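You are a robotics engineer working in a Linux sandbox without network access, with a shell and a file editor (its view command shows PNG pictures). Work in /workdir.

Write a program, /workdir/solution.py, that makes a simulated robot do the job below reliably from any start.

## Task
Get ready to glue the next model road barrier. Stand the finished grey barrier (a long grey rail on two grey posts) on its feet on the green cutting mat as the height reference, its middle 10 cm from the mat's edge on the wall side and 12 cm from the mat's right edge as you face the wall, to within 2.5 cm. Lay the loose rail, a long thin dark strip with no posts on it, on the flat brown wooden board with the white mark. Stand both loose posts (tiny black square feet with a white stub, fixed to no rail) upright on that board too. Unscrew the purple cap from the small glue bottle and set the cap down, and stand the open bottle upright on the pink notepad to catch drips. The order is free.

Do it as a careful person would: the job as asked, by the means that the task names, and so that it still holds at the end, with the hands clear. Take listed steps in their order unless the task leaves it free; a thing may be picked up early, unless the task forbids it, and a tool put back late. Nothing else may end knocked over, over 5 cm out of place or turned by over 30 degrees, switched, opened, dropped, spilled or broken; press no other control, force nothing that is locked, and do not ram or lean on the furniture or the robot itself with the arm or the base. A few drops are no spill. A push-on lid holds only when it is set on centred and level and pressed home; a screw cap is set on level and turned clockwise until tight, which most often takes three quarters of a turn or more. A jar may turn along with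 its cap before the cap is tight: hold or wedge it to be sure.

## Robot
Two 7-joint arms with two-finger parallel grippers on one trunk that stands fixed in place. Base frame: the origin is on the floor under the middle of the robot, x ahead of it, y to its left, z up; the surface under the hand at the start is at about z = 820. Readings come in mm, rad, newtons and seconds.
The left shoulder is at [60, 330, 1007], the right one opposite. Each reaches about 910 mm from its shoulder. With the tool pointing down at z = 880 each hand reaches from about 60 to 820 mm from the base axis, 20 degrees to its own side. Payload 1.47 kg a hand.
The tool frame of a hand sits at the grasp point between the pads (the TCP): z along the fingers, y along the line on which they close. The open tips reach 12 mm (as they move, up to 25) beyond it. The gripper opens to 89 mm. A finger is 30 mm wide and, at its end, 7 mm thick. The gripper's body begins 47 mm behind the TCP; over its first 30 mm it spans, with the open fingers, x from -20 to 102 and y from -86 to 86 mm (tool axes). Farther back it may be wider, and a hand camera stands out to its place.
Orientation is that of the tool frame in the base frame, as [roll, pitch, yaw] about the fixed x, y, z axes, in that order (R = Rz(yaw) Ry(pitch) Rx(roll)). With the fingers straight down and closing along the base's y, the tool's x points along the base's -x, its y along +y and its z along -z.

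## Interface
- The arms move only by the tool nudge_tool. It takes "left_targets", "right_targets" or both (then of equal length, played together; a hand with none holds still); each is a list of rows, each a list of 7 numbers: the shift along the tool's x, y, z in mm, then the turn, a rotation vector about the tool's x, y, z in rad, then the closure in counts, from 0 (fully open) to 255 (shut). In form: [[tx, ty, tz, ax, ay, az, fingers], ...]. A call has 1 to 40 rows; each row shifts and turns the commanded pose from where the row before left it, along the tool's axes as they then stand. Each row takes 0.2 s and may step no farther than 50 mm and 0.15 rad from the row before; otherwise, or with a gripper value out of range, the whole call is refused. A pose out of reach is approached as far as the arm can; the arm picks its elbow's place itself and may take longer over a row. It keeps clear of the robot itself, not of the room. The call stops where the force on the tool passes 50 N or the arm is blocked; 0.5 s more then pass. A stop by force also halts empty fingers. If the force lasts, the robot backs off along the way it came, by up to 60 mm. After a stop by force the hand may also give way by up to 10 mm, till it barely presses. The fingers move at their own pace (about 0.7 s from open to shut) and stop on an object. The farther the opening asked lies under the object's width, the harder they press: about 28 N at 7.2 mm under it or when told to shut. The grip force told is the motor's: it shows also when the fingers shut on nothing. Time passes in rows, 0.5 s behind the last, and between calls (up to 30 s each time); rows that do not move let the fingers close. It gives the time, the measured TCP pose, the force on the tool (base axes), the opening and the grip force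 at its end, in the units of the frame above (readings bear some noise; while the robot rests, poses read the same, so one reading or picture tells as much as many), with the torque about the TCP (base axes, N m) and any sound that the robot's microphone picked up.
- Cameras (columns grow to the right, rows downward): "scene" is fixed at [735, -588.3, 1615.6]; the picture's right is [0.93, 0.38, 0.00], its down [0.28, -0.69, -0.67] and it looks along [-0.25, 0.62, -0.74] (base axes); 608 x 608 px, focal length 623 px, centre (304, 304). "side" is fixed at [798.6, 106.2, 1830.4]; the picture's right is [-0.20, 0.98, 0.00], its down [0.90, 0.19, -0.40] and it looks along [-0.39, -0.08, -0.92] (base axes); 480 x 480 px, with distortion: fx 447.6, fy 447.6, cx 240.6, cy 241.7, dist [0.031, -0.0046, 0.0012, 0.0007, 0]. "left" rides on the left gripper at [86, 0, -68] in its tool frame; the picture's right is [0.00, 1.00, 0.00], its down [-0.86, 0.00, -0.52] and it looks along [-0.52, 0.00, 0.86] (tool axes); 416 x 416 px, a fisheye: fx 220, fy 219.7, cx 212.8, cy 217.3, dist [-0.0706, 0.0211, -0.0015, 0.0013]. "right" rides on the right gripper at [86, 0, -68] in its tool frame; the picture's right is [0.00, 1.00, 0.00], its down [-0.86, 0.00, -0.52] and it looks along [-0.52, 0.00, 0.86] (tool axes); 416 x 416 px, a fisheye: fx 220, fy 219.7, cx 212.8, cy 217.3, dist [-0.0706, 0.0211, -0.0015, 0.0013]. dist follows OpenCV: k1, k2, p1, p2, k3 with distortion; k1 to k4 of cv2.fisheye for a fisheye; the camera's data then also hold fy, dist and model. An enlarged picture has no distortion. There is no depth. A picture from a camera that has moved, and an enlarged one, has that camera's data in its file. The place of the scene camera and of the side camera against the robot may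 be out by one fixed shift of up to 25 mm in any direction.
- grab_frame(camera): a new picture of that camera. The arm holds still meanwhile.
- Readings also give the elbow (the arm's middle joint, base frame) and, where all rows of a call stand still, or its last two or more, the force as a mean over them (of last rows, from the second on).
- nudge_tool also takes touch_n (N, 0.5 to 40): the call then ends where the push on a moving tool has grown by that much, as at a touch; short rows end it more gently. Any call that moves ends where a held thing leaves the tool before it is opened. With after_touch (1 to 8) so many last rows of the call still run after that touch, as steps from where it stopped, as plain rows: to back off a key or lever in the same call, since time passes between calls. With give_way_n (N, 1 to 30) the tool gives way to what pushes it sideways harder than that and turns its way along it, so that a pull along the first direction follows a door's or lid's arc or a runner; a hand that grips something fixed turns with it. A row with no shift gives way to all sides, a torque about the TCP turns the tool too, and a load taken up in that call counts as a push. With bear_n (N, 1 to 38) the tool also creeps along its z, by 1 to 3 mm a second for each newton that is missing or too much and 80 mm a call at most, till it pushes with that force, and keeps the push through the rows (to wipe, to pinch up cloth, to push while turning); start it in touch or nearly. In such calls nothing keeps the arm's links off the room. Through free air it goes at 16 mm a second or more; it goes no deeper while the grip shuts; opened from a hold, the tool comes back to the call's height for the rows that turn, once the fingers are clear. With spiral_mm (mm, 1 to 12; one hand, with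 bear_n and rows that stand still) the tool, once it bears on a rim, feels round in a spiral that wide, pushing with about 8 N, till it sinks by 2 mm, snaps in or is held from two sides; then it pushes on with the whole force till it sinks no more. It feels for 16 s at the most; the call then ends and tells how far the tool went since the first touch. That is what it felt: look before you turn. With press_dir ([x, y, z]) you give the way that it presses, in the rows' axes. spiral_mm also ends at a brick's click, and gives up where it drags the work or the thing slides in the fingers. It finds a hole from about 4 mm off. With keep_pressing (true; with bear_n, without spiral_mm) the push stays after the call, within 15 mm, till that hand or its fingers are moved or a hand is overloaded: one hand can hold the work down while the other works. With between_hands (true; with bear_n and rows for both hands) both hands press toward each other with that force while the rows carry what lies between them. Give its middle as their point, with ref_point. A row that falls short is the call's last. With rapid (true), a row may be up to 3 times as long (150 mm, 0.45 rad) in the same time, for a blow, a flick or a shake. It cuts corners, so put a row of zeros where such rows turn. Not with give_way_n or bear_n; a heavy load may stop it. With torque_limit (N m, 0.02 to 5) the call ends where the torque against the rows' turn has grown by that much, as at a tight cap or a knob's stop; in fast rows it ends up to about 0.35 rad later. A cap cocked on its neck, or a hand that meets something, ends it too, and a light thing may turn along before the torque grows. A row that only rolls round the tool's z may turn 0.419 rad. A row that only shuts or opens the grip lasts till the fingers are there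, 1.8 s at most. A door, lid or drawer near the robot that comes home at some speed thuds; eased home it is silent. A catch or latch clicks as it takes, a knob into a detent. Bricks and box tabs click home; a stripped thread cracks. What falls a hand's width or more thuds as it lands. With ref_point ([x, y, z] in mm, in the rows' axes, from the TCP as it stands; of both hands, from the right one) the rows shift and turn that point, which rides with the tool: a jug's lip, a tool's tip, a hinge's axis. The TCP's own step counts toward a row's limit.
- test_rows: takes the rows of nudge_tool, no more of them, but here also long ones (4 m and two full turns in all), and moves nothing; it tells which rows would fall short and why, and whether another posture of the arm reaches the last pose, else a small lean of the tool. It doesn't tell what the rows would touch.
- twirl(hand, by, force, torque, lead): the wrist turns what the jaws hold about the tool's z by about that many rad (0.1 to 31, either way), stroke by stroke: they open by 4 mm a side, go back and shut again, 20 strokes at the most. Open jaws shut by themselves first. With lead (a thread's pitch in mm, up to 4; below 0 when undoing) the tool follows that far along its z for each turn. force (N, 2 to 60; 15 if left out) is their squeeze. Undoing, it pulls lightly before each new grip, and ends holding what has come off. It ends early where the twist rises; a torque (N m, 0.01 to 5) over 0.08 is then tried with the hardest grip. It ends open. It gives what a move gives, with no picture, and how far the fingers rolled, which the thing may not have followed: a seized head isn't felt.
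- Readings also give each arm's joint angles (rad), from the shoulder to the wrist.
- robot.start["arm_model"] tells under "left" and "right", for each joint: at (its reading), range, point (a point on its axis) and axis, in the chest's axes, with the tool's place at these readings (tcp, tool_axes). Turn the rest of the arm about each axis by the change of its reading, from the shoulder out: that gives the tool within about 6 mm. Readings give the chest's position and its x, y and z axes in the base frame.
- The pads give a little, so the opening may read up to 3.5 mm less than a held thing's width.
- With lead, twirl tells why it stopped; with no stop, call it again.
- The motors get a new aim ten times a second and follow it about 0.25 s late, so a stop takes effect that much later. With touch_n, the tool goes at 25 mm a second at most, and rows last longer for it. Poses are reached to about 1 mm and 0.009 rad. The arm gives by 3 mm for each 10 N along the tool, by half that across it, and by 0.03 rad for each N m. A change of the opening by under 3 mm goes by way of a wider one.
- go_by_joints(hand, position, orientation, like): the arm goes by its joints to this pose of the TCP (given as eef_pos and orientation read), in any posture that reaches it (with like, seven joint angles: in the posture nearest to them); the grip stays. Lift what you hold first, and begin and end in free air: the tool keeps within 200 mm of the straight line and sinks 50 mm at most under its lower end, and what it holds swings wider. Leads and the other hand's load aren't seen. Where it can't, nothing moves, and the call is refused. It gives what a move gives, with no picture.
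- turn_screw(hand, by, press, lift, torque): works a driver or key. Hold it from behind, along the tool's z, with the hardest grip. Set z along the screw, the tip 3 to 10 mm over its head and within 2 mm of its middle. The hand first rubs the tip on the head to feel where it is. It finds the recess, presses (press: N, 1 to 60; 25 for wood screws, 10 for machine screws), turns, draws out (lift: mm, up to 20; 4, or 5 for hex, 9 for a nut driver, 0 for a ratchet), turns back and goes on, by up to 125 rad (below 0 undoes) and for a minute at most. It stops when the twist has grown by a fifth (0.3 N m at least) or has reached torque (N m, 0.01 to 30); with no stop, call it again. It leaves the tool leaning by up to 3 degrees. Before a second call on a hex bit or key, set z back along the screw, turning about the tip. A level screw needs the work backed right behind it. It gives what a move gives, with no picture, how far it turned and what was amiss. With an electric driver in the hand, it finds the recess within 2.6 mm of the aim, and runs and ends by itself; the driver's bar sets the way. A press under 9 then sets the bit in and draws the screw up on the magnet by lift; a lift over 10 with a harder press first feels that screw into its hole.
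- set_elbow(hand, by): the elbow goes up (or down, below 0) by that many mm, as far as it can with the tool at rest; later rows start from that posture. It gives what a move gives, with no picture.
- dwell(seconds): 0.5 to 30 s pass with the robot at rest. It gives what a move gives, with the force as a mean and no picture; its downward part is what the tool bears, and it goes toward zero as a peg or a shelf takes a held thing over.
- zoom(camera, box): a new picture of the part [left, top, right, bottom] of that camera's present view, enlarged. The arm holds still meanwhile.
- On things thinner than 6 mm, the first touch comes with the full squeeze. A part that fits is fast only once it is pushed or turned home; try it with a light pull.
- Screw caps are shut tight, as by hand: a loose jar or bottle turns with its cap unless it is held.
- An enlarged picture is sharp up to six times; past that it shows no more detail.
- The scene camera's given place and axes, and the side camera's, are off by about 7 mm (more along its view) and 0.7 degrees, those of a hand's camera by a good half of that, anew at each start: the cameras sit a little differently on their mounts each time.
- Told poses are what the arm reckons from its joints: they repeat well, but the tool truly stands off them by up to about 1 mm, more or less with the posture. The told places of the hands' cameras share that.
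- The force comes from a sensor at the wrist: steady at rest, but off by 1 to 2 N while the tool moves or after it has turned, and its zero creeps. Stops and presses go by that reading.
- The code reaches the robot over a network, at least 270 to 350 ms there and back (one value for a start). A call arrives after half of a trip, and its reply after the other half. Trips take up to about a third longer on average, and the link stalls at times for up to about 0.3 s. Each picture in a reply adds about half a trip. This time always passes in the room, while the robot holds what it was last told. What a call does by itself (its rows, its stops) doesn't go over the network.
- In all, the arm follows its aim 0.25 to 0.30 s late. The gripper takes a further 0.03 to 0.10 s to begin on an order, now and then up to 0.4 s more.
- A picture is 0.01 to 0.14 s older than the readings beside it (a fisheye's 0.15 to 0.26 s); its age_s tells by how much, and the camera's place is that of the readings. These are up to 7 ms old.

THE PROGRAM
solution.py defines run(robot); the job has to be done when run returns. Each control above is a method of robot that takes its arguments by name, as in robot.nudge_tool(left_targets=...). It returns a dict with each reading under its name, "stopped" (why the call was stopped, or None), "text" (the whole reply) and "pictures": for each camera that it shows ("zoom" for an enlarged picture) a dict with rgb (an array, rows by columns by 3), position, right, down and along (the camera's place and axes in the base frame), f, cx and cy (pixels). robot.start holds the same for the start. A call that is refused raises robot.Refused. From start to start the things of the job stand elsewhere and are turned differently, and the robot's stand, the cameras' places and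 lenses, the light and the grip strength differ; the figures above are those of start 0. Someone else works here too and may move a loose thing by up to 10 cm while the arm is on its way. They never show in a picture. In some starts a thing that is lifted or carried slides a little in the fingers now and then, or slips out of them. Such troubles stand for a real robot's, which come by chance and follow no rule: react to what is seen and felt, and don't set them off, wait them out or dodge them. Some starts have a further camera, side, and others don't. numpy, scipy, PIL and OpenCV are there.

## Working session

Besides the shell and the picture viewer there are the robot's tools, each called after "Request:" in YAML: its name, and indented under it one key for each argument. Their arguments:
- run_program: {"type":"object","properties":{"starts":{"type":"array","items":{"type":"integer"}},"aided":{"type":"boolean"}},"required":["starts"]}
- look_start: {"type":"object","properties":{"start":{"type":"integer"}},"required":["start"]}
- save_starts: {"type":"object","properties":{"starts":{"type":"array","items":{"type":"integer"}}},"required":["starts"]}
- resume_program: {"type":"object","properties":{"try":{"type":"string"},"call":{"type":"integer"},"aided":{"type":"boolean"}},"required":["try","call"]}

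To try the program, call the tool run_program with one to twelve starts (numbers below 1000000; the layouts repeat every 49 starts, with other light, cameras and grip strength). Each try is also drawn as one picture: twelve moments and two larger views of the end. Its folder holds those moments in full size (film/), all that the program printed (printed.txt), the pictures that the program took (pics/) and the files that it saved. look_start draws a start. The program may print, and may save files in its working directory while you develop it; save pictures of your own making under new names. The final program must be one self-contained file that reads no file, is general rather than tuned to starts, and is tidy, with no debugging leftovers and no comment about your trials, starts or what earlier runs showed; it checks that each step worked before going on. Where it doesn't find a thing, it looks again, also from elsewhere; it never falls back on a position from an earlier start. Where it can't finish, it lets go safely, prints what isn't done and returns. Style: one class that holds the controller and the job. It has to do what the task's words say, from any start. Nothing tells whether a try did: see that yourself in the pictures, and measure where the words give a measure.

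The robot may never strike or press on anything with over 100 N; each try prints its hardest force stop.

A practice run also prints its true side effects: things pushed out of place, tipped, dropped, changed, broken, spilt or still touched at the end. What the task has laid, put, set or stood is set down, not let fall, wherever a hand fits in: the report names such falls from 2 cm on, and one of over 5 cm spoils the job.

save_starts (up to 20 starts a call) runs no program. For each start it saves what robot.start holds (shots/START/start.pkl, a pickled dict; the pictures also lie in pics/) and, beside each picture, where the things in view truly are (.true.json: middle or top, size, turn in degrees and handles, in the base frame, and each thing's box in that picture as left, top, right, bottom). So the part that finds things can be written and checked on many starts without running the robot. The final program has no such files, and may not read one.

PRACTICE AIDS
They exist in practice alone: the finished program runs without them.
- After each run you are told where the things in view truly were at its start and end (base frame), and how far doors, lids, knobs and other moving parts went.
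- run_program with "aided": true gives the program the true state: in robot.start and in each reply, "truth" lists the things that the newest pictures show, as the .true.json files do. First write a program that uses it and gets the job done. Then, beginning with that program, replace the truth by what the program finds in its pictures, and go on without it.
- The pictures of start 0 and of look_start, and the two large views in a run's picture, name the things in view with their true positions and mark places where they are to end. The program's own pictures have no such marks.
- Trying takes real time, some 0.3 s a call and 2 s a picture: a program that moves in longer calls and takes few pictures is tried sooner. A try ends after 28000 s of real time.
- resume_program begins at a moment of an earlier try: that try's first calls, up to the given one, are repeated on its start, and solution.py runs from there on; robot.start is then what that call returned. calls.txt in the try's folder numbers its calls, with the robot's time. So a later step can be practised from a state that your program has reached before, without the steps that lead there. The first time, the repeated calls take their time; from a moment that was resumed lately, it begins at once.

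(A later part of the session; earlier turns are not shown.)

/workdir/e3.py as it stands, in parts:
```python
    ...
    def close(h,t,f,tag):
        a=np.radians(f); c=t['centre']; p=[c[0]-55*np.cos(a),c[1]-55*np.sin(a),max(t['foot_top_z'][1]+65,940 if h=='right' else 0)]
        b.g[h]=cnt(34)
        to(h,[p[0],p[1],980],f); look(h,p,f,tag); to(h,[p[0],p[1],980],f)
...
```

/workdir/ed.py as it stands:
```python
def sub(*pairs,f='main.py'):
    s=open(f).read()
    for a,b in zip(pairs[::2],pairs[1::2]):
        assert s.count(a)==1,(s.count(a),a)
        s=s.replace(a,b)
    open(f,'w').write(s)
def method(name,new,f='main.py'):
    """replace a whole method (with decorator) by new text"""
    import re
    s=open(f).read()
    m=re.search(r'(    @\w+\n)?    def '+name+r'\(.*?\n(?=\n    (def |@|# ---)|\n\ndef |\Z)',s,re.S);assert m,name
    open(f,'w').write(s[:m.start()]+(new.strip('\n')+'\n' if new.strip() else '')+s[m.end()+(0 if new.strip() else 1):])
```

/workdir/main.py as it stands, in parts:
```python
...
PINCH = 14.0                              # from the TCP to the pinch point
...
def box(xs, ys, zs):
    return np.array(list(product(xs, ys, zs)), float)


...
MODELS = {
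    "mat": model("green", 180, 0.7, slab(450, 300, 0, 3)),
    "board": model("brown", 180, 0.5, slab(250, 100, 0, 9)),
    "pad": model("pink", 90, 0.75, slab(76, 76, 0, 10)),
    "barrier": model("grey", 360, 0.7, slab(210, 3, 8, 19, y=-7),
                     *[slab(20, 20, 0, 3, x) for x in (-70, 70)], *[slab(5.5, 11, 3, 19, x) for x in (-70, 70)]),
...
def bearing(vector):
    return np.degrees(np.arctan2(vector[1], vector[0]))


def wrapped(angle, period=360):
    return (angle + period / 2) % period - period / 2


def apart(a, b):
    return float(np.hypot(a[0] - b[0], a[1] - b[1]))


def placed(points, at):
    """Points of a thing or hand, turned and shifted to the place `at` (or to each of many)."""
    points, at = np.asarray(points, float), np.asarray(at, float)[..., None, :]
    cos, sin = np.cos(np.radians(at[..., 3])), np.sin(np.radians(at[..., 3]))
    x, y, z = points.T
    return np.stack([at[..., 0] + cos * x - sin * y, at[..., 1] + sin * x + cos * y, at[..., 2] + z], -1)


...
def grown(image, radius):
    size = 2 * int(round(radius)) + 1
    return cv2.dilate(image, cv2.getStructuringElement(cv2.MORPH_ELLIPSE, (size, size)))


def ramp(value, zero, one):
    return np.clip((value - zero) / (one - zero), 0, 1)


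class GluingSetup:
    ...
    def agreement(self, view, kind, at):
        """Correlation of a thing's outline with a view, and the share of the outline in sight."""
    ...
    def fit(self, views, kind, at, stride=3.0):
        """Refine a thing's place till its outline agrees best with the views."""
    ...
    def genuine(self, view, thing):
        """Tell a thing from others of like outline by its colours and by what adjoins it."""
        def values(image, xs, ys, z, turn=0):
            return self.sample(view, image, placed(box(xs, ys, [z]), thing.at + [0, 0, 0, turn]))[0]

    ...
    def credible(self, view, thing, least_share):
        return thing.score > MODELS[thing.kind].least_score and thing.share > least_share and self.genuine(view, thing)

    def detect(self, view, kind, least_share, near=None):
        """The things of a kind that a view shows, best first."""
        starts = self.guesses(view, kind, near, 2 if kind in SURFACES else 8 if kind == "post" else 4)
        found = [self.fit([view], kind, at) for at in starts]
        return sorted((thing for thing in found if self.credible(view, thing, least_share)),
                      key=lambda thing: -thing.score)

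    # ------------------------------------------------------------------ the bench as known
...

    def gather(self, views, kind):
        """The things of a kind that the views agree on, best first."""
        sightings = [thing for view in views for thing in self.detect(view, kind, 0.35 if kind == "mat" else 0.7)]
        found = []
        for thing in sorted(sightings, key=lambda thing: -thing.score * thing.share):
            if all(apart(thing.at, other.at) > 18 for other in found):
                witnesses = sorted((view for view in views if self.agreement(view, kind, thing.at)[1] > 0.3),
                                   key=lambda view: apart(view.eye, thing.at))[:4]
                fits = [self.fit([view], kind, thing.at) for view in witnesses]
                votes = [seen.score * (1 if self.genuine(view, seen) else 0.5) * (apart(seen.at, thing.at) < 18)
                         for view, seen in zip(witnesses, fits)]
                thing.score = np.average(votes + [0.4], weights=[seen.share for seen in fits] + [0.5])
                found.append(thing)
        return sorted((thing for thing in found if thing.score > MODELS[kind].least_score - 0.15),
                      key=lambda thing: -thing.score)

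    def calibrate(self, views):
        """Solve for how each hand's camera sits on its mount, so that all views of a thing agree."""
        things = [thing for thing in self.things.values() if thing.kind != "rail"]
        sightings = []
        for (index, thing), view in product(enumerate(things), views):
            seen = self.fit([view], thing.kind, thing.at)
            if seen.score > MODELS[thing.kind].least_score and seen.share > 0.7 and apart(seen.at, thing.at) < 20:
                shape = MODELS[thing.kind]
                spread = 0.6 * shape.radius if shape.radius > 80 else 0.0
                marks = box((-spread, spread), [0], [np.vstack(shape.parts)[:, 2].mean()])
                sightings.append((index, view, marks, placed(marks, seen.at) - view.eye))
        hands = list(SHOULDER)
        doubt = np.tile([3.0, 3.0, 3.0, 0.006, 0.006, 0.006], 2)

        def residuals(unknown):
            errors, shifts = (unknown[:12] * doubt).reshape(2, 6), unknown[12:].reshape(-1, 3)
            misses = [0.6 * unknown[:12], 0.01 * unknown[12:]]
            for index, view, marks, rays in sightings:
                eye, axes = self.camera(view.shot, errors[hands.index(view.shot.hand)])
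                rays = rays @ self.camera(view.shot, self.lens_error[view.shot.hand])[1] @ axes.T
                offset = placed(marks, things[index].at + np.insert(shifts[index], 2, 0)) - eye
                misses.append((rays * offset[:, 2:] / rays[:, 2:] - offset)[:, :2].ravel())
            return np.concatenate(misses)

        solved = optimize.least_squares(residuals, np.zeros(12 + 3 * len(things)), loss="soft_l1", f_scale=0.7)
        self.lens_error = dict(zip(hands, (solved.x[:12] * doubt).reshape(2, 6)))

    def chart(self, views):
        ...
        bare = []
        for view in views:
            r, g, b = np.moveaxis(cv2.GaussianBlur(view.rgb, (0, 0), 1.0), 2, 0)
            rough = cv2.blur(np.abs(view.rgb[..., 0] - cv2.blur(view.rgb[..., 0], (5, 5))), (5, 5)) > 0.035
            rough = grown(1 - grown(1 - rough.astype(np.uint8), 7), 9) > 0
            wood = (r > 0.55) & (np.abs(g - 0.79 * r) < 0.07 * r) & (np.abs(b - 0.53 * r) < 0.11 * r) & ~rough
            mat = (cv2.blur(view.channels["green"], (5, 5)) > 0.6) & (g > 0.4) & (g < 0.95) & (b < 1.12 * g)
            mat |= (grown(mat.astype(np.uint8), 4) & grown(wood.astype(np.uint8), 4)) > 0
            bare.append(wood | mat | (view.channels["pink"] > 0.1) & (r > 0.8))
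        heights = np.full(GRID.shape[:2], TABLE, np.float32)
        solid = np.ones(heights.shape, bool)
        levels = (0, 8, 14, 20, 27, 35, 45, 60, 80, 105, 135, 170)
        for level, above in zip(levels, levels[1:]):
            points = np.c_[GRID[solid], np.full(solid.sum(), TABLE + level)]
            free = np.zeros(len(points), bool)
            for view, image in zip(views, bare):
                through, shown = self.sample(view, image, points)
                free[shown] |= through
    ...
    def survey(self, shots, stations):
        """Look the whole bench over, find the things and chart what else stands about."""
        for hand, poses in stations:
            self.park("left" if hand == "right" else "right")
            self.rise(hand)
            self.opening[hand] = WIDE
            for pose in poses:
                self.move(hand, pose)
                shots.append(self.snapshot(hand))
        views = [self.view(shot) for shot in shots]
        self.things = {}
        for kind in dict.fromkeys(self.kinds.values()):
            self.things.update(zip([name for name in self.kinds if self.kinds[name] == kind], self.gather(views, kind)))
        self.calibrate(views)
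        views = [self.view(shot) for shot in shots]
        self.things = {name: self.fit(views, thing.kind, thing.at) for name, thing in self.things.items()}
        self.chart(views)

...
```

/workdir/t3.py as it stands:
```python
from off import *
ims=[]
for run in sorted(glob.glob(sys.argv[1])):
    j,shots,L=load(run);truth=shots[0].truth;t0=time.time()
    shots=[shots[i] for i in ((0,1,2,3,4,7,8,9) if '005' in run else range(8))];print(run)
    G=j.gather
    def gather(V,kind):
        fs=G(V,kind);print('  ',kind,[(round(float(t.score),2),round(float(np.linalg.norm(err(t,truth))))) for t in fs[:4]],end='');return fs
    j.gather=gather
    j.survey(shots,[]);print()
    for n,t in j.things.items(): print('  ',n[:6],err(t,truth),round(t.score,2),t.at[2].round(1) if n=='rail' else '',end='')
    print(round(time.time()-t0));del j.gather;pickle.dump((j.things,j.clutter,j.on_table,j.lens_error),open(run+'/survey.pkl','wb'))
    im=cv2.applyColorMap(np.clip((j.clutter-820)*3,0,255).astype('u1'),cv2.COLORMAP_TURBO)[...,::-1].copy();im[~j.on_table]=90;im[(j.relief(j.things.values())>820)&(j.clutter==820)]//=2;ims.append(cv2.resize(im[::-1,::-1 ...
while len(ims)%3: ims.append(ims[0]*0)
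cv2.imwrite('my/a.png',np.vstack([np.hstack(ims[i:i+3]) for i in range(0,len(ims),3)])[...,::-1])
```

View /workdir/my/a.png

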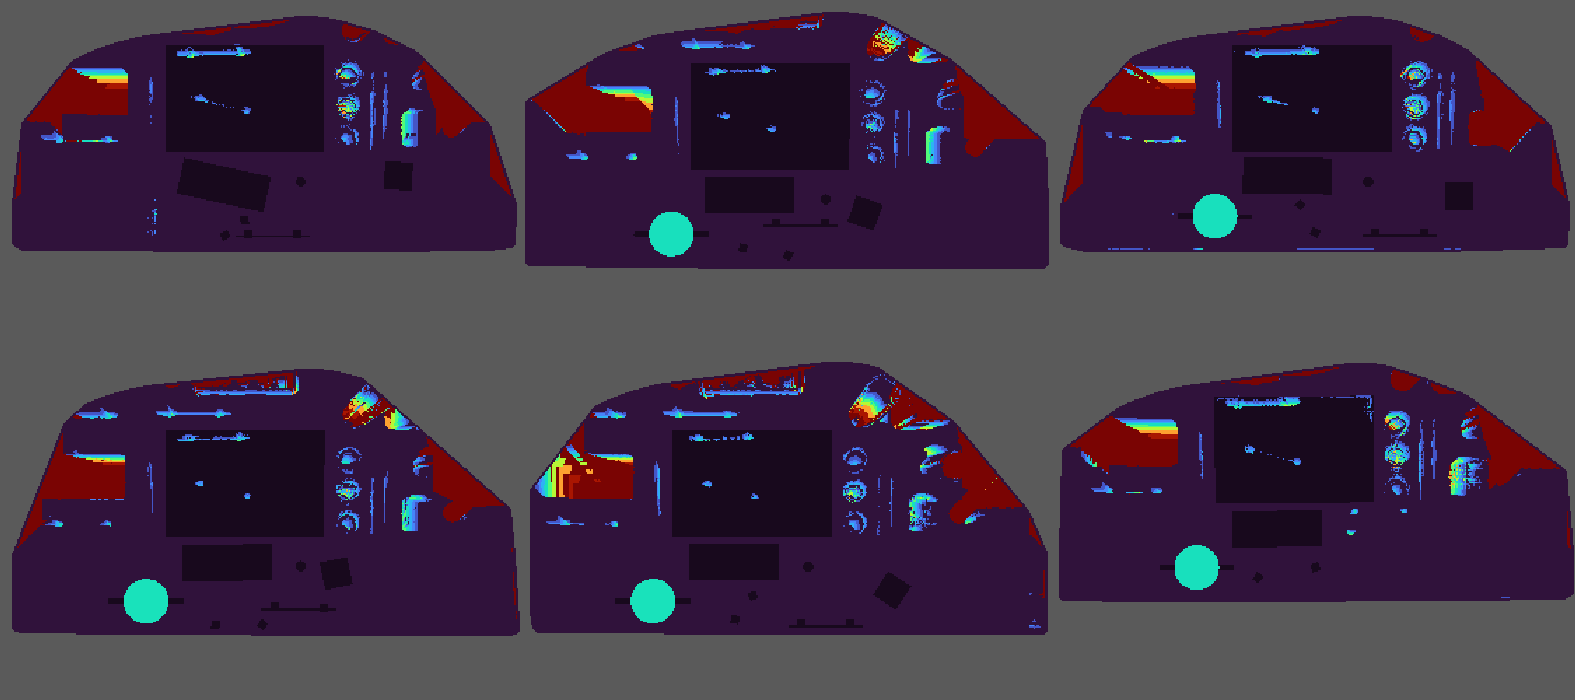

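```bash
cd /workdir && cat > p2.py <<'E'
from ed import *
method('gather','''
    def gather(self, views, kind):
        """The things of a kind that the views agree on, best first."""
        sightings = [thing for view in views for thing in self.detect(view, kind, 0.35 if kind == "mat" else 0.7)]
        tried, found = [], []
        for sighting in sorted(sightings, key=lambda thing: -thing.score * thing.share):
            if all(np.linalg.norm(sighting.at[:3] - at[:3]) > 8 for at in tried):
                tried.append(sighting.at)
                witnesses = sorted((view for view in views if self.agreement(view, kind, sighting.at)[1] > 0.3),
                                   key=lambda view: apart(view.eye, sighting.at))[:4]
                thing = self.fit(witnesses, kind, sighting.at)
                thing.support = thing.score * (3 + sum(self.credible(view, thing, 0) for view in witnesses)) / (
                    3.5 + len(witnesses))
                found.append(thing)
        found = sorted((thing for thing in found if thing.score > MODELS[kind].least_score - 0.1),
                       key=lambda thing: -thing.support)
        return [thing for i, thing in enumerate(found) if all(apart(thing.at, other.at) > 18 for other in found[:i])]
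''')
sub('''        things = [thing for thing in self.things.values() if thing.kind != "rail"]
        sightings = []
        for (index, thing), view in product(enumerate(things), views):
            seen = self.fit([view], thing.kind, thing.at)
            if seen.score > MODELS[thing.kind].least_score and seen.share > 0.7 and apart(seen.at, thing.at) < 20:
                shape = MODELS[thing.kind]
                spread = 0.6 * shape.radius if shape.radius > 80 else 0.0
                marks = box((-spread, spread), [0], [np.vstack(shape.parts)[:, 2].mean()])
                sightings.append((index, view, marks, placed(marks, seen.at) - view.eye))
''','''        things, sightings = [], []
        for kind, view in product(("pad", "barrier", "bottle", "post"), views):
            shape = MODELS[kind]
            spread = 0.6 * shape.radius if kind == "barrier" else 0.0
            marks = box((-spread, spread), [0], [np.vstack(shape.parts)[:, 2].mean()])
            for seen in self.detect(view, kind, 0.8)[:2 if kind == "post" else 1]:
                same = [i for i, thing in enumerate(things) if thing.kind == kind and apart(thing.at, seen.at) < 28]
                if not same:
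                    things.append(seen)
                sightings.append((same[0] if same else len(things) - 1, view, marks, placed(marks, seen.at) - view.eye))
''',
'''        views = [self.view(shot) for shot in shots]
        self.things = {}
''','''        if not self.things:
            self.calibrate([self.view(shot) for shot in shots])
        views = [self.view(shot) for shot in shots]
        self.things = {}
''',
'''        self.calibrate(views)
        views = [self.view(shot) for shot in shots]
        self.things = {name: self.fit(views, thing.kind, thing.at) for name, thing in self.things.items()}
''','',
'''            bare.append(wood | mat | (view.channels["pink"] > 0.1) & (r > 0.8))
''','''            bare.append(grown(cv2.medianBlur(1 - (wood | mat).astype(np.uint8), 3), 2) == 0)
''',
'''        found = [self.fit([view], kind, at) for at in starts]
        return sorted((thing for thing in found if self.credible(view, thing, least_share)),
                      key=lambda thing: -thing.score)
''','''        found = [self.fit([view], kind, at) for at in starts]
        return distinct(thing for thing in found if self.credible(view, thing, least_share))
''',
'''                thing.support = thing.score * (3 + sum(self.credible(view, thing, 0) for view in witnesses)) / (
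                    3.5 + len(witnesses))
                found.append(thing)
        found = sorted((thing for thing in found if thing.score > MODELS[kind].least_score - 0.1),
                       key=lambda thing: -thing.support)
        return [thing for i, thing in enumerate(found) if all(apart(thing.at, other.at) > 18 for other in found[:i])]
''','''                if thing.score > MODELS[kind].least_score - 0.1:
                    thing.score *= (3 + sum(self.genuine(view, thing) for view in witnesses)) / (4 + len(witnesses))
                    found.append(thing)
        return distinct(found)
''',
'''def ramp(value''','''def distinct(sightings):
    """The sightings, best first, without those that repeat a better one."""
    ranked = sorted(sightings, key=lambda thing: -thing.score)
    return [thing for i, thing in enumerate(ranked) if all(apart(thing.at, other.at) > 18 for other in ranked[:i])]


def ramp(value''')
E
python p2.py; python t3.py 'runs/005*'
```

```text
runs/005_start1
   mat [(0.74, 1), (0.55, 106)]   board [(0.59, 1)]   pad [(0.71, 1)]   barrier [(0.76, 1)]   bottle [(0.7, 1)]   rail [(0.73, 1), (0.6, 740)]   post [(0.76, 1), (0.75, 1), (0.59, 430), (0.31, 156)]
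   mat [ 0.9 -1. ] 0.74    board [0.3 1.2] 0.59    pad [ 0.3 -1.3] 0.71    barrie [-0.4  0.8] 0.76    bottle [0.5 0. ] 0.7    rail [1.2 0.7] 0.73 845.4   first  [0.4 0.6] 0.76    second [0.5 1.1] 0.75 25
runs/005_start13
   mat [(0.73, 2), (0.57, 105)]   board [(0.61, 2)]   pad [(0.75, 1)]   barrier [(0.52, 0)]   bottle [(0.65, 0)]   rail [(0.73, 2), (0.56, 742)]   post [(0.76, 1), (0.75, 1), (0.65, 407), (0.3, 99)]
   mat [ 1.  -1.8] 0.73    board [1.6 0.5] 0.61    pad [-0.3 -0.8] 0.75    barrie [-0.3  0.2] 0.52    bottle [-0.1 -0.3] 0.65    rail [1.5 0.1] 0.73 846.7   first  [0.7 0.2] 0.76    second [1.1 0.1] 0.75 27
runs/005_start19
   mat [(0.76, 2), (0.61, 107)]   board [(0.57, 1)]   pad [(0.75, 1)]   barrier [(0.72, 1)]   bottle [(0.71, 1)]   rail [(0.76, 1)]   post [(0.77, 1), (0.75, 1), (0.63, 402), (0.51, 530)]
   mat [ 1.5 -0.4] 0.76    board [ 1.5 -0.2] 0.57    pad [1.3 0.3] 0.75    barrie [0.8 0.8] 0.72    bottle [0.8 0.1] 0.71    rail [1.2 0.5] 0.76 846.9   first  [ 1.3 -0.3] 0.77    second [ 1.1 -0.5] 0.75 24
runs/005_start2
   mat [(0.71, 2)]   board [(0.55, 4)]   pad [(0.77, 1)]   barrier [(0.74, 1)]   bottle [(0.67, 2)]   rail [(0.69, 2), (0.65, 559), (0.59, 735)]   post [(0.65, 3), (0.64, 3), (0.59, 528), (0.56, 419)]
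   mat [ 1.3 -0.8] 0.71    board [3.7 1.1] 0.55    pad [ 1.  -0.9] 0.77    barrie [0.6 1.3] 0.74    bottle [ 2.2 -0.1] 0.67    rail [1.8 1.5] 0.69 848.3   first  [1.9 2.3] 0.65    second [2.4 2. ] 0.64 24
runs/005_start3
   mat [(0.8, 2)]   board [(0.58, 3)]   pad [(0.78, 0)]   barrier [(0.7, 1)]   bottle [(0.72, 1)]   rail [(0.71, 4), (0.61, 739), (0.59, 539)]   post [(0.76, 2), (0.75, 2), (0.65, 440), (0.36, 288)]
   mat [2.3 0.9] 0.8    board [1.8 2.6] 0.58    pad [-0.2 -0.3] 0.78    barrie [0.2 1.1] 0.7    bottle [0.6 0.1] 0.72    rail [0.3 4. ] 0.71 845.9   first  [1.  1.8] 0.76    second [1.1 2.2] 0.75 25
runs/005_start9
   mat [(0.69, 1), (0.54, 104)]   board [(0.6, 2)]   pad [(0.78, 1)]   barrier [(0.52, 1)]   bottle [(0.67, 1)]   rail [(0.75, 1)]   post [(0.76, 1), (0.75, 1), (0.58, 375)]
   mat [-0.1  1.3] 0.69    board [-1.3  1. ] 0.6    pad [ 1.1 -0.1] 0.78    barrie [-0.7  1.2] 0.52    bottle [-0.9  1. ] 0.67    rail [-1.4 -0.4] 0.75 846.7   first  [-1.1 -0.1] 0.76    second [-0.8  0.3] 0.75 27
```

View /workdir/my/a.png

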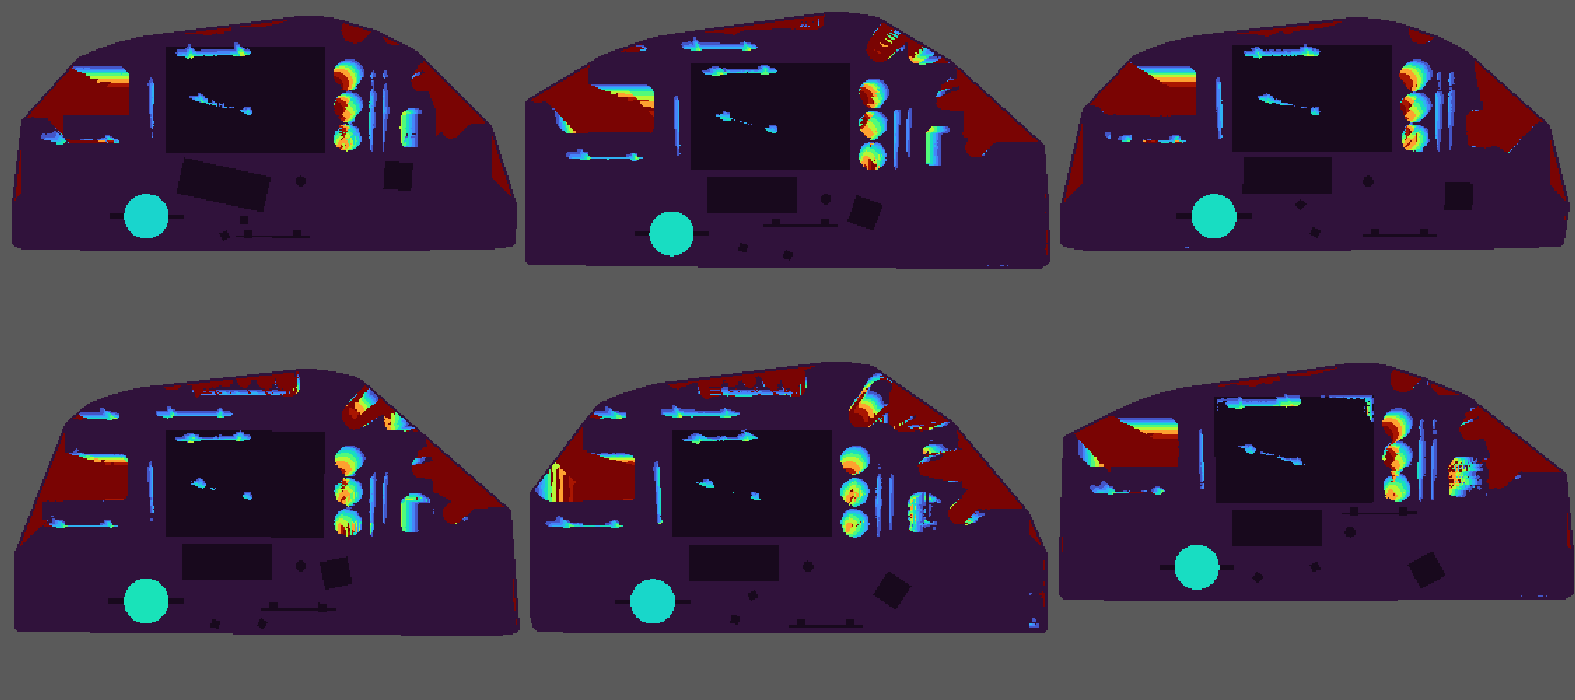

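```bash
cd /workdir && cat > dev.py <<'E'


import pickle as _pk, time as _time, sys as _sys
class _Proxy:
    def __init__(s, r):
        s.r = r; s.start = r.start; s.Refused = r.Refused; s.log = [('start', {}, r.start)]; s.f = open('trace.txt', 'w')
    def __getattr__(s, n):
        def call(**k):
            o = getattr(s.r, n)(**k); s.log.append((n, k, o))
            f = _sys._getframe(1); st = []; j = f.f_locals.get('self')
            while f and f.f_code.co_name not in ('run', 'attempt'): st.append(f.f_code.co_name); nm = f.f_locals.get('name', ''); f = f.f_back
            h = 'left' if 'left_targets' in k or k.get('camera') == 'left' else 'right'
            if n == 'nudge_tool':
                A = Rotation.from_euler('xyz', o[h + '_orientation']).as_matrix()
                P = np.r_[o[h + '_eef_pos'] + PINCH * A[:, 2], wrapped(bearing(A[:, 1]) + 90), np.degrees(np.arctan2(A[2, 0], -A[2, 2]))]
                print(len(s.log) - 1, round(o['time_s']), nm, '<'.join(st[:2] if st[0] == 'grip' else st[1:3]), h[0], len(k[h + '_targets']), 'T' if 'touch_n' in k else '', np.round(P, 1).tolist(), 'F', o[h + '_ft_force'], 'w', o[h + '_grip_width'], o[h + '_grasp_force'], (o['stopped'] or '').replace('the force on the tool changed by as much as was asked; the commanded pose now lies on the row\'s line, as far along as the tool got', 'touch'),
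                      [l for l in o['text'].split('\n') if not l.startswith(('left_', 'right_', 'time_s', 'chest', 'left joints', 'right joints', 'stopped'))] or '', file=s.f)
            else:
                print(len(s.log) - 1, nm, n, h, '<'.join(st[1:3]), file=s.f)
                o['belief'] = _pk.dumps((j.things, j.held, j.lens_error, j.kinds, j.pose)); o['where'] = (st, _sys._getframe(2).f_locals.get('wanted'))
                s.j = j
            return o
        return call
    def save(s):
        s.f.close(); _pk.dump(s.log, open('log.pkl', 'wb')); _pk.dump((s.j.clutter, s.j.on_table), open('chart.pkl', 'wb'))
_run = run
def run(robot):
    global print
    p = _Proxy(robot); _print = print
    def print(*a, file=None):
        _print(*a, file=file)
        if file is None: _print('##', *a, file=p.f)
    try: _run(p)
    finally: p.save(); print = _print
E
cat main.py dev.py > solution.py
```

```text
(no output)
```

Request:
run_program:
  starts: [0]
  aided: true

```text
start 0: the program ran to its end; ended at 717 s after 366 calls; force stops 0; side effects: none; picture: runs/006_start0/film.png
truly, at the start (base frame, mm): grey model barrier middle [323.0, -227.0, 829.0], turned -90.0 degrees; cutting mat middle [715.0, 0.0, 821.0], turned -90.0 degrees; barrier rail middle [380.0, 280.0, 852.0], turned -90.0 degrees; diorama base board middle [490.0, 50.0, 824.0], turned -90.0 degrees; super glue bottle middle [480.0, -160.0, 862.0], turned -90.0 degrees; sticky notes middle [460.0, -316.0, 825.0], turned -84.0 degrees; barrier post middle [386.0, 95.0, 829.0], turned 98.0 degrees; barrier post middle [391.0, -20.0, 829.0], turned 118.0 degrees; super glue cap middle [480.0, -160.0, 892.0], turned -90.0 degrees; pigment dish middle [600.0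, -290.0, 826.0], turned -90.0 degrees; sanding block middle [380.0, 280.0, 835.0], turned 0.0 degrees; primer spray button middle [630.0, -585.0, 972.0], slid to -0.0 (shut 0.0, open 3.0); scouring sponge middle [630.0, -480.0, 836.0]; brown paint dish middle [690.0, -290.0, 826.0], turned -90.0 degrees; red paint brush middle [680.0, -360.0, 825.0], turned 0.0 degrees; black pigment brush middle [680.0, -395.0, 825.0], turned 0.0 degrees
truly, at the end (base frame, mm): grey model barrier middle [764.0, -104.0, 832.0], turned -40.0 degrees; cutting mat middle [715.0, 0.0, 821.0], turned -90.0 degrees; barrier rail middle [375.0, 278.0, 852.0], turned -87.0 degrees; diorama base board middle [490.0, 50.0, 824.0], turned -90.0 degrees; super glue bottle middle [480.0, -160.0, 862.0], turned -90.0 degrees; sticky notes middle [460.0, -316.0, 825.0], turned -84.0 degrees; barrier post middle [474.0, 115.0, 838.0], turned 90.0 degrees; barrier post middle [392.0, -15.0, 829.0], turned 125.0 degrees; sanding block middle [382.0, 279.0, 835.0], turned 0.0 degrees; super glue cap middle [480.0, -160.0, 892.0], turned -90.0 degrees; rusty model barrier middle [600.0, 460.0, 829.0], turned -90.0 degrees; primer spray button middle [630.0, -585.0, 972.0], slid to -0.0 (shut 0.0, open 3.0); pigment dish middle [600.0, -290.0, 826.0], turned -90.0 degrees; scouring sponge middle [630.0, -480.0, 836.0]; primer can middle [630.0, -585.0, 891.0], turned -90.0 degrees; black pigment brush middle [680.0, -395.0, 825.0], turned 0.0 degrees
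truly, parts that move: primer spray button slides from 0 (shut) to 3 (open) mm: -0 at the start, -0 to -0 on the way, -0 at the end; height gauge head slides from 0 (shut) to 95 (open) mm: 60 at the start, 60 to 60 on the way, 60 at the end
Trouble: the right hand fell short of its aim
Trouble: the right hand fell short of its aim
Trouble: the right hand fell short of its aim
Trouble: the right hand fell short of its aim
Trouble: the fingers missed the rail
Trouble: the fingers missed the rail
Trouble: the board is not where it was
Trouble: the board is not where it was
Trouble: the right hand fell short of its aim
Trouble: the right hand fell short of its aim
Trouble: the right hand fell short of its aim
Trouble: the right hand fell short of its aim
Trouble: no hand can take the rail to its place
Trouble: no hand can take the rail to its place
Trouble: the board is not where it was
Trouble: the board is not where it was
Trouble: the right hand fell short of its aim
Trouble: the right hand fell short of its aim
Trouble: the right hand fell short of its aim
Trouble: the right hand fell short of its aim
Trouble: no hand can take the rail to its place
Trouble: no hand can take the rail to its place
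Trouble: the board is not where it was
Trouble: the board is not where it was
Trouble: the right hand fell short of its aim
Trouble: the right hand fell short of its aim
Trouble: the right hand fell short of its aim
Trouble: the right hand fell short of its aim
Trouble: no hand can take the rail to its place
Trouble: no hand can take the rail to its place
Trouble: the board is not where it was
Trouble: the board is not where it was
Not seen in its place: cap, bottle, rail, first post
```

```bash
cd /workdir; head -135 runs/006_start0/trace.txt | cut -c1-230
```

```text
1 6  park<survey r 25  [402.7, -400.5, 1029.7, -0.1, 10.3] F [0.4, -0.1, -1.6] w 88.7 0.0  
2 9  survey l 13  [479.7, 148.2, 1020.2, -90.3, 9.8] F [0.4, -0.4, -0.3] w 88.7 0.1  
3  grab_frame left survey
4 13  survey l 10  [624.1, 119.7, 1020.3, -19.9, 14.9] F [0.6, -0.3, -0.6] w 88.7 0.1  
5  grab_frame left survey
6 15  survey l 6  [422.2, 240.7, 1019.7, 10.3, 10.0] F [0.5, -0.5, -0.3] w 88.7 0.1  
7  grab_frame left survey
8 18  park<survey l 5  [401.2, 400.8, 1030.6, -0.1, 9.9] F [0.5, -0.3, 0.0] w 88.7 0.1  
9 21  survey r 12  [460.2, -187.7, 1019.7, 89.9, 9.9] F [0.7, -0.1, -0.9] w 88.7 0.1  
10  grab_frame right survey
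11 25  survey r 11  [684.6, -129.7, 1020.3, 10.0, 15.0] F [0.8, -0.2, -1.4] w 88.7 0.2  
12  grab_frame right survey
13 28  survey r 9  [423.0, -359.5, 1020.0, -10.0, 10.3] F [0.8, 0.0, -1.6] w 88.7 0.1  
14  grab_frame right survey
15 57 barrier fly<find r 13  [664.6, -23.7, 960.0, 26.9, 15.0] F [0.7, 0.2, -1.5] w 88.7 0.1  
16 barrier grab_frame right glance<find
17 62 barrier fly<find r 14  [270.0, -247.1, 959.9, 21.7, 15.2] F [0.8, 0.3, -1.6] w 88.7 0.0  
18 barrier grab_frame right glance<find
19 67 barrier fly<take_hold r 17  [316.3, -230.7, 883.9, -90.0, 15.3] F [0.7, -0.3, -1.3] w 88.7 0.1  
20 barrier grab_frame right glance<take_hold
21 68 barrier close_on<take_hold r 1  [316.7, -231.6, 883.7, -90.3, 15.3] F [0.4, -0.2, -1.2] w 88.7 0.0  
22 70 barrier grip<close_on r 2  [316.7, -231.6, 883.7, -90.3, 15.3] F [0.5, -0.2, -1.2] w 19.6 0.0  
23 73 barrier close_on<take_hold r 9 T [316.0, -232.0, 839.2, -90.4, 15.3] F [0.2, -0.4, 0.1] w 19.6 0.1  
24 74 barrier grip<close_on r 2  [316.0, -232.0, 839.3, -90.4, 15.3] F [0.1, 0.0, 0.1] w 3.2 25.3  
25 76 barrier carry<deliver r 2  [316.3, -230.8, 849.7, -90.3, 15.3] F [0.2, -0.2, 0.0] w 3.2 25.1  
26 84 barrier carry<deliver r 39  [763.0, -113.4, 851.8, -40.0, 15.2] F [0.3, 0.4, -0.2] w 3.2 25.1  
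27 barrier grab_frame right glance<put_in_place
28 88 barrier feel_down<set_down r 20 T [762.8, -113.1, 842.2, -40.0, 15.3] F [-0.1, -0.1, 1.1] w 3.2 24.5 stopped in row 13 (right hand): touch 
29 90 barrier grip<set_down r 2  [762.8, -113.1, 842.3, -40.1, 15.3] F [-0.1, 0.0, 0.1] w 19.9 0.1  
30 92 barrier set_down<put_in_place r 3  [762.6, -113.4, 878.3, -40.1, 15.3] F [-0.1, -0.1, 0.0] w 19.9 0.0  
31 95 barrier fly<find r 10  [708.8, -120.9, 960.7, 17.8, 15.1] F [0.2, 0.0, 0.0] w 88.7 0.2  
32 barrier grab_frame right glance<find
33 98 cap fly<find r 10  [424.2, -179.0, 960.7, 22.3, 14.9] F [0.2, 0.2, 0.1] w 88.7 0.0  
34 cap grab_frame right glance<find
35 103 cap fly<take_hold r 14  [478.6, -145.6, 903.7, 85.1, 68.1] F [-0.3, 1.0, 0.7] w 88.7 0.1  
## Trouble: the right hand fell short of its aim
36 105  rise<let_go r 3  [478.9, -145.7, 1000.8, 85.0, 68.0] F [-0.4, 1.5, 0.4] w 88.7 0.1  
37 108 cap fly<find r 13  [427.5, -194.0, 952.7, 22.1, 14.9] F [-0.1, 0.1, 0.3] w 88.7 0.0  
## Trouble: the right hand fell short of its aim
38 110  rise<let_go r 2  [427.4, -194.3, 999.9, 22.1, 15.1] F [0.2, 0.2, 0.0] w 88.7 0.1  
39 111 bottle fly<find r 4  [424.6, -182.0, 959.8, 22.2, 14.9] F [0.1, 0.2, 0.1] w 88.7 0.0  
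40 bottle grab_frame right glance<find
41 116 bottle fly<take_hold r 14  [478.0, -149.5, 903.4, 84.8, 68.1] F [-0.5, 0.6, 0.9] w 88.7 0.2  
## Trouble: the right hand fell short of its aim
42 117  rise<let_go r 3  [477.7, -148.5, 1000.1, 84.9, 68.0] F [-0.7, 1.5, 0.5] w 88.7 0.0  
43 121 bottle fly<find r 13  [426.3, -193.1, 951.1, 22.1, 15.2] F [0.3, 0.2, 0.0] w 88.7 0.0  
## Trouble: the right hand fell short of its aim
44 122  rise<let_go r 2  [427.0, -193.3, 1000.2, 22.2, 15.3] F [-0.1, 0.2, -0.1] w 88.7 0.1  
45 124 rail park<fly r 6  [398.7, -401.7, 1029.1, 0.1, 9.8] F [0.1, 0.3, 0.1] w 88.7 0.2  
46 127 rail fly<find l 11  [440.2, 81.8, 959.8, -33.0, 15.2] F [0.5, -0.3, -0.3] w 88.7 0.1  
47 rail grab_frame left glance<find
48 130 rail fly<find l 8  [319.0, 289.2, 960.0, -8.9, 15.2] F [0.6, -0.6, -0.3] w 88.7 0.0  
49 rail grab_frame left glance<find
50 134 rail fly<take_hold l 13  [375.6, 280.8, 903.2, -89.8, 0.0] F [0.4, -0.5, -0.3] w 88.7 0.1  
51 rail grab_frame left glance<take_hold
52 136 rail close_on<take_hold l 1  [375.1, 282.0, 903.3, -89.7, 0.0] F [0.3, -0.3, -0.2] w 88.7 0.1  
53 138 rail grip<close_on l 2  [375.1, 281.9, 903.3, -89.7, 0.0] F [0.4, -0.4, -0.3] w 22.4 0.0  
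54 140 rail close_on<take_hold l 8 T [375.3, 282.6, 867.1, -89.7, 0.0] F [0.0, -0.1, -0.1] w 22.4 0.0  
55 143 rail feel_down<skim l 14 T [375.6, 282.1, 861.2, -89.7, 0.0] F [0.2, -0.1, 0.4] w 22.4 0.1 stopped in row 8 (left hand): touch 
56 144 rail feel_down<skim l 9 T [375.7, 282.1, 861.2, -89.7, 0.0] F [-0.3, 0.1, 0.3] w 22.4 0.0 stopped in row 2 (left hand): touch 
57 146 rail feel_down<skim l 9 T [375.9, 282.0, 861.2, -89.7, 0.0] F [-0.1, 0.1, 0.1] w 22.4 0.2 stopped in row 3 (left hand): touch 
58 147 rail skim<close_on l 1  [375.7, 282.0, 861.2, -89.7, 0.0] F [0.0, 0.1, 0.1] w 22.4 0.0  
59 148 rail grip<close_on l 2  [376.2, 281.5, 863.4, -89.7, -0.1] F [-0.8, 0.0, 5.0] w 0.0 21.6  
60 150 rail grip<close_on l 2  [376.3, 281.3, 864.1, -89.7, -0.1] F [0.3, -0.2, 1.9] w 22.0 0.0  
## Trouble: the fingers missed the rail
61 152  rise<let_go l 4  [375.8, 283.1, 997.0, -89.7, 0.1] F [-0.1, 0.1, -0.2] w 22.0 0.2  
62 155 rail fly<find l 10  [440.3, 84.1, 958.6, -33.1, 15.0] F [0.3, -0.1, -0.1] w 88.7 0.1  
63 rail grab_frame left glance<find
64 158 rail fly<find l 8  [321.3, 292.0, 958.3, -8.7, 14.8] F [0.3, -0.3, 0.0] w 88.7 0.1  
65 rail grab_frame left glance<find
66 163 rail fly<take_hold l 13  [386.0, 281.9, 901.2, -87.1, -0.0] F [0.0, -0.2, -0.1] w 88.7 0.1  
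67 rail grab_frame left glance<take_hold
68 164 rail close_on<take_hold l 1  [385.4, 282.9, 901.0, -87.1, 0.1] F [-0.1, 0.1, -0.2] w 88.7 0.0  
69 166 rail grip<close_on l 2  [385.4, 282.8, 900.9, -87.1, 0.1] F [-0.2, 0.1, -0.4] w 21.7 0.1  
70 169 rail close_on<take_hold l 8 T [384.9, 282.4, 864.1, -87.0, 0.0] F [0.2, 0.1, 0.2] w 21.7 0.0  
71 171 rail feel_down<skim l 14 T [385.0, 282.6, 861.3, -87.1, -0.0] F [-0.3, 0.0, 0.3] w 21.7 0.1 stopped in row 6 (left hand): touch 
72 172 rail feel_down<skim l 9 T [385.3, 282.5, 861.3, -87.1, -0.0] F [-0.2, 0.0, 0.5] w 21.7 0.1 stopped in row 3 (left hand): touch 
73 174 rail feel_down<skim l 9 T [385.5, 282.4, 861.3, -87.1, -0.0] F [-0.2, 0.0, 0.5] w 21.7 0.0 stopped in row 3 (left hand): touch 
74 175 rail skim<close_on l 1  [385.5, 282.5, 861.4, -87.0, 0.4] F [-0.1, -0.2, 0.1] w 21.7 0.0  
75 176 rail grip<close_on l 2  [386.3, 282.2, 863.6, -87.0, 0.4] F [-0.1, -0.5, 4.2] w 0.0 22.1  
76 178 rail grip<close_on l 2  [386.3, 282.3, 864.6, -87.1, 0.3] F [0.8, -0.1, 2.3] w 21.7 0.0  
## Trouble: the fingers missed the rail
77 180  rise<let_go l 4  [384.2, 282.5, 996.7, -87.1, 0.5] F [0.0, 0.0, -0.2] w 22.0 0.0  
78 184 first post fly<find l 10  [440.1, 83.2, 957.1, -32.9, 15.0] F [0.1, 0.0, -0.1] w 88.7 0.1  
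79 first post grab_frame left glance<find
80 186 first post fly<find l 5  [348.1, 23.4, 957.2, -46.6, 15.1] F [0.0, -0.2, -0.1] w 88.7 0.2  
81 first post grab_frame left glance<find
82 188 first post rise<park l 1  [348.5, 23.3, 997.6, -46.6, 15.2] F [0.1, -0.1, 0.1] w 88.7 0.1  
83 192 first post park<fly l 10  [401.8, 399.5, 1026.8, -0.1, 9.8] F [0.1, -0.1, -0.3] w 88.7 0.0  
84 195 first post fly<take_hold r 13  [386.6, -17.9, 881.2, 27.6, 0.0] F [-0.2, 0.0, 0.1] w 88.7 0.0  
85 first post grab_frame right glance<take_hold
86 197 first post close_on<take_hold r 1  [387.8, -20.6, 881.1, 28.4, -0.0] F [0.1, 0.4, 0.4] w 88.7 0.1  
87 199 first post grip<close_on r 2  [387.9, -20.8, 881.1, 28.7, -0.0] F [-0.2, 0.5, 0.1] w 25.6 0.1  
88 201 first post close_on<take_hold r 9 T [388.3, -20.6, 835.9, 28.7, -0.0] F [0.4, 0.1, 0.4] w 25.6 0.0  
89 203 first post grip<close_on r 2  [388.3, -20.5, 836.2, 28.7, -0.0] F [0.0, -0.1, 0.0] w 6.1 27.4  
90 204 first post carry<deliver r 2  [388.1, -20.3, 847.7, 28.7, -0.0] F [0.2, -0.2, -0.4] w 6.1 27.5  
91 206 first post carry<deliver r 6  [468.1, -12.6, 856.8, 30.7, 0.2] F [0.1, 0.1, 0.3] w 6.1 26.9  
92 first post grab_frame right glance<put_in_place
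93 208 first post carry<put_in_place r 1  [467.4, -12.3, 856.4, 30.7, 0.2] F [0.1, -0.1, 0.3] w 6.1 26.6  
94 210 first post carry<put_in_place r 6  [388.4, -20.3, 847.5, 28.6, -0.1] F [0.2, -0.2, 0.2] w 5.5 26.6  
## Trouble: the board is not where it was
95 214  feel_down<set_down r 18 T [388.7, -20.2, 836.1, 28.7, -0.1] F [-0.2, 0.2, 0.5] w 5.5 27.3 stopped in row 16 (right hand): touch 
96 216  grip<set_down r 2  [388.7, -20.2, 836.1, 28.7, -0.1] F [-0.1, -0.1, 0.1] w 26.0 0.1  
97 218  set_down<let_go r 4  [387.8, -20.4, 872.8, 28.7, 0.1] F [-0.1, 0.1, -0.2] w 26.0 0.1  
98 220  rise<let_go r 4  [388.6, -20.8, 999.7, 28.7, 0.1] F [0.0, -0.4, 0.0] w 26.0 0.0  
99 222 first post fly<find r 5  [447.0, 14.4, 960.6, 41.4, 14.9] F [-0.2, -0.1, -0.1] w 88.7 0.0  
100 first post grab_frame right glance<find
101 225 first post fly<find r 6  [349.2, -59.2, 959.7, 43.0, 15.0] F [0.0, 0.1, -0.1] w 88.7 0.0  
102 first post grab_frame right glance<find
103 228 first post fly<take_hold r 5  [390.9, -19.1, 881.2, 28.5, 0.2] F [-0.1, 0.2, 0.2] w 88.7 0.0  
104 first post grab_frame right glance<take_hold
105 229 first post close_on<take_hold r 1  [390.8, -19.2, 881.1, 29.5, 0.3] F [-0.2, 0.1, 0.0] w 88.7 0.1  
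106 231 first post grip<close_on r 2  [390.8, -19.2, 881.1, 29.5, 0.3] F [0.0, 0.1, 0.2] w 25.6 0.1  
107 234 first post close_on<take_hold r 9 T [390.8, -19.2, 836.3, 29.5, 0.3] F [-0.1, 0.2, -0.1] w 25.6 0.2  
108 235 first post grip<close_on r 2  [390.7, -19.1, 836.2, 29.5, 0.3] F [0.1, 0.0, 0.2] w 6.1 27.1  
109 236 first post carry<deliver r 2  [390.5, -19.0, 847.5, 29.5, 0.3] F [0.4, 0.2, -0.2] w 6.1 27.3  
110 239 first post carry<deliver r 8  [471.1, -15.3, 856.8, 29.5, 0.2] F [0.0, 0.1, -0.1] w 6.1 27.7  
111 first post grab_frame right glance<put_in_place
112 241 first post carry<put_in_place r 1  [470.9, -15.4, 856.9, 29.5, 0.3] F [0.0, -0.1, 0.0] w 6.1 27.2  
113 243 first post carry<put_in_place r 8  [390.2, -19.1, 847.4, 29.5, 0.3] F [0.2, 0.2, -0.2] w 6.1 27.3  
## Trouble: the board is not where it was
114 247  feel_down<set_down r 17 T [391.2, -19.1, 836.3, 29.5, 0.2] F [0.0, -0.2, 0.5] w 6.1 27.4 stopped in row 13 (right hand): touch 
115 248  grip<set_down r 2  [391.2, -19.0, 836.3, 29.5, 0.2] F [-0.2, -0.3, 0.3] w 26.0 0.0  
116 250  set_down<let_go r 4  [390.2, -18.6, 873.3, 29.5, 0.2] F [-0.3, -0.2, -0.2] w 26.0 0.1  
117 252  rise<let_go r 4  [390.4, -18.9, 1000.7, 29.5, 0.3] F [-0.3, -0.2, -0.1] w 26.0 0.1  
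118 254 second post fly<find r 5  [448.1, 12.0, 961.2, 41.2, 14.7] F [-0.1, -0.1, 0.3] w 88.7 0.0  
119 second post grab_frame right glance<find
120 256 second post rise<park r 1  [448.6, 12.0, 999.9, 41.2, 14.8] F [-0.1, 0.1, 0.1] w 88.7 0.1  
121 260 second post park<fly r 11  [402.2, -398.9, 1030.0, 0.1, 9.9] F [-0.1, -0.2, -0.2] w 88.7 0.1  
122 264 second post fly<find l 10  [337.4, 130.1, 960.6, -35.5, 14.9] F [0.2, -0.3, -0.3] w 88.7 0.1  
123 second post grab_frame left glance<find
124 267 second post fly<take_hold l 9  [383.4, 97.8, 881.0, 11.6, -0.1] F [0.4, -0.2, -0.4] w 88.7 0.0  
125 second post grab_frame left glance<take_hold
126 269 second post close_on<take_hold l 1  [381.6, 96.1, 881.1, 11.0, -0.1] F [0.4, -0.3, -0.2] w 88.7 0.1  
127 271 second post grip<close_on l 2  [381.7, 96.1, 881.1, 11.1, -0.1] F [0.4, -0.1, -0.3] w 25.6 0.0  
```

View /workdir/runs/006_start0/film.png

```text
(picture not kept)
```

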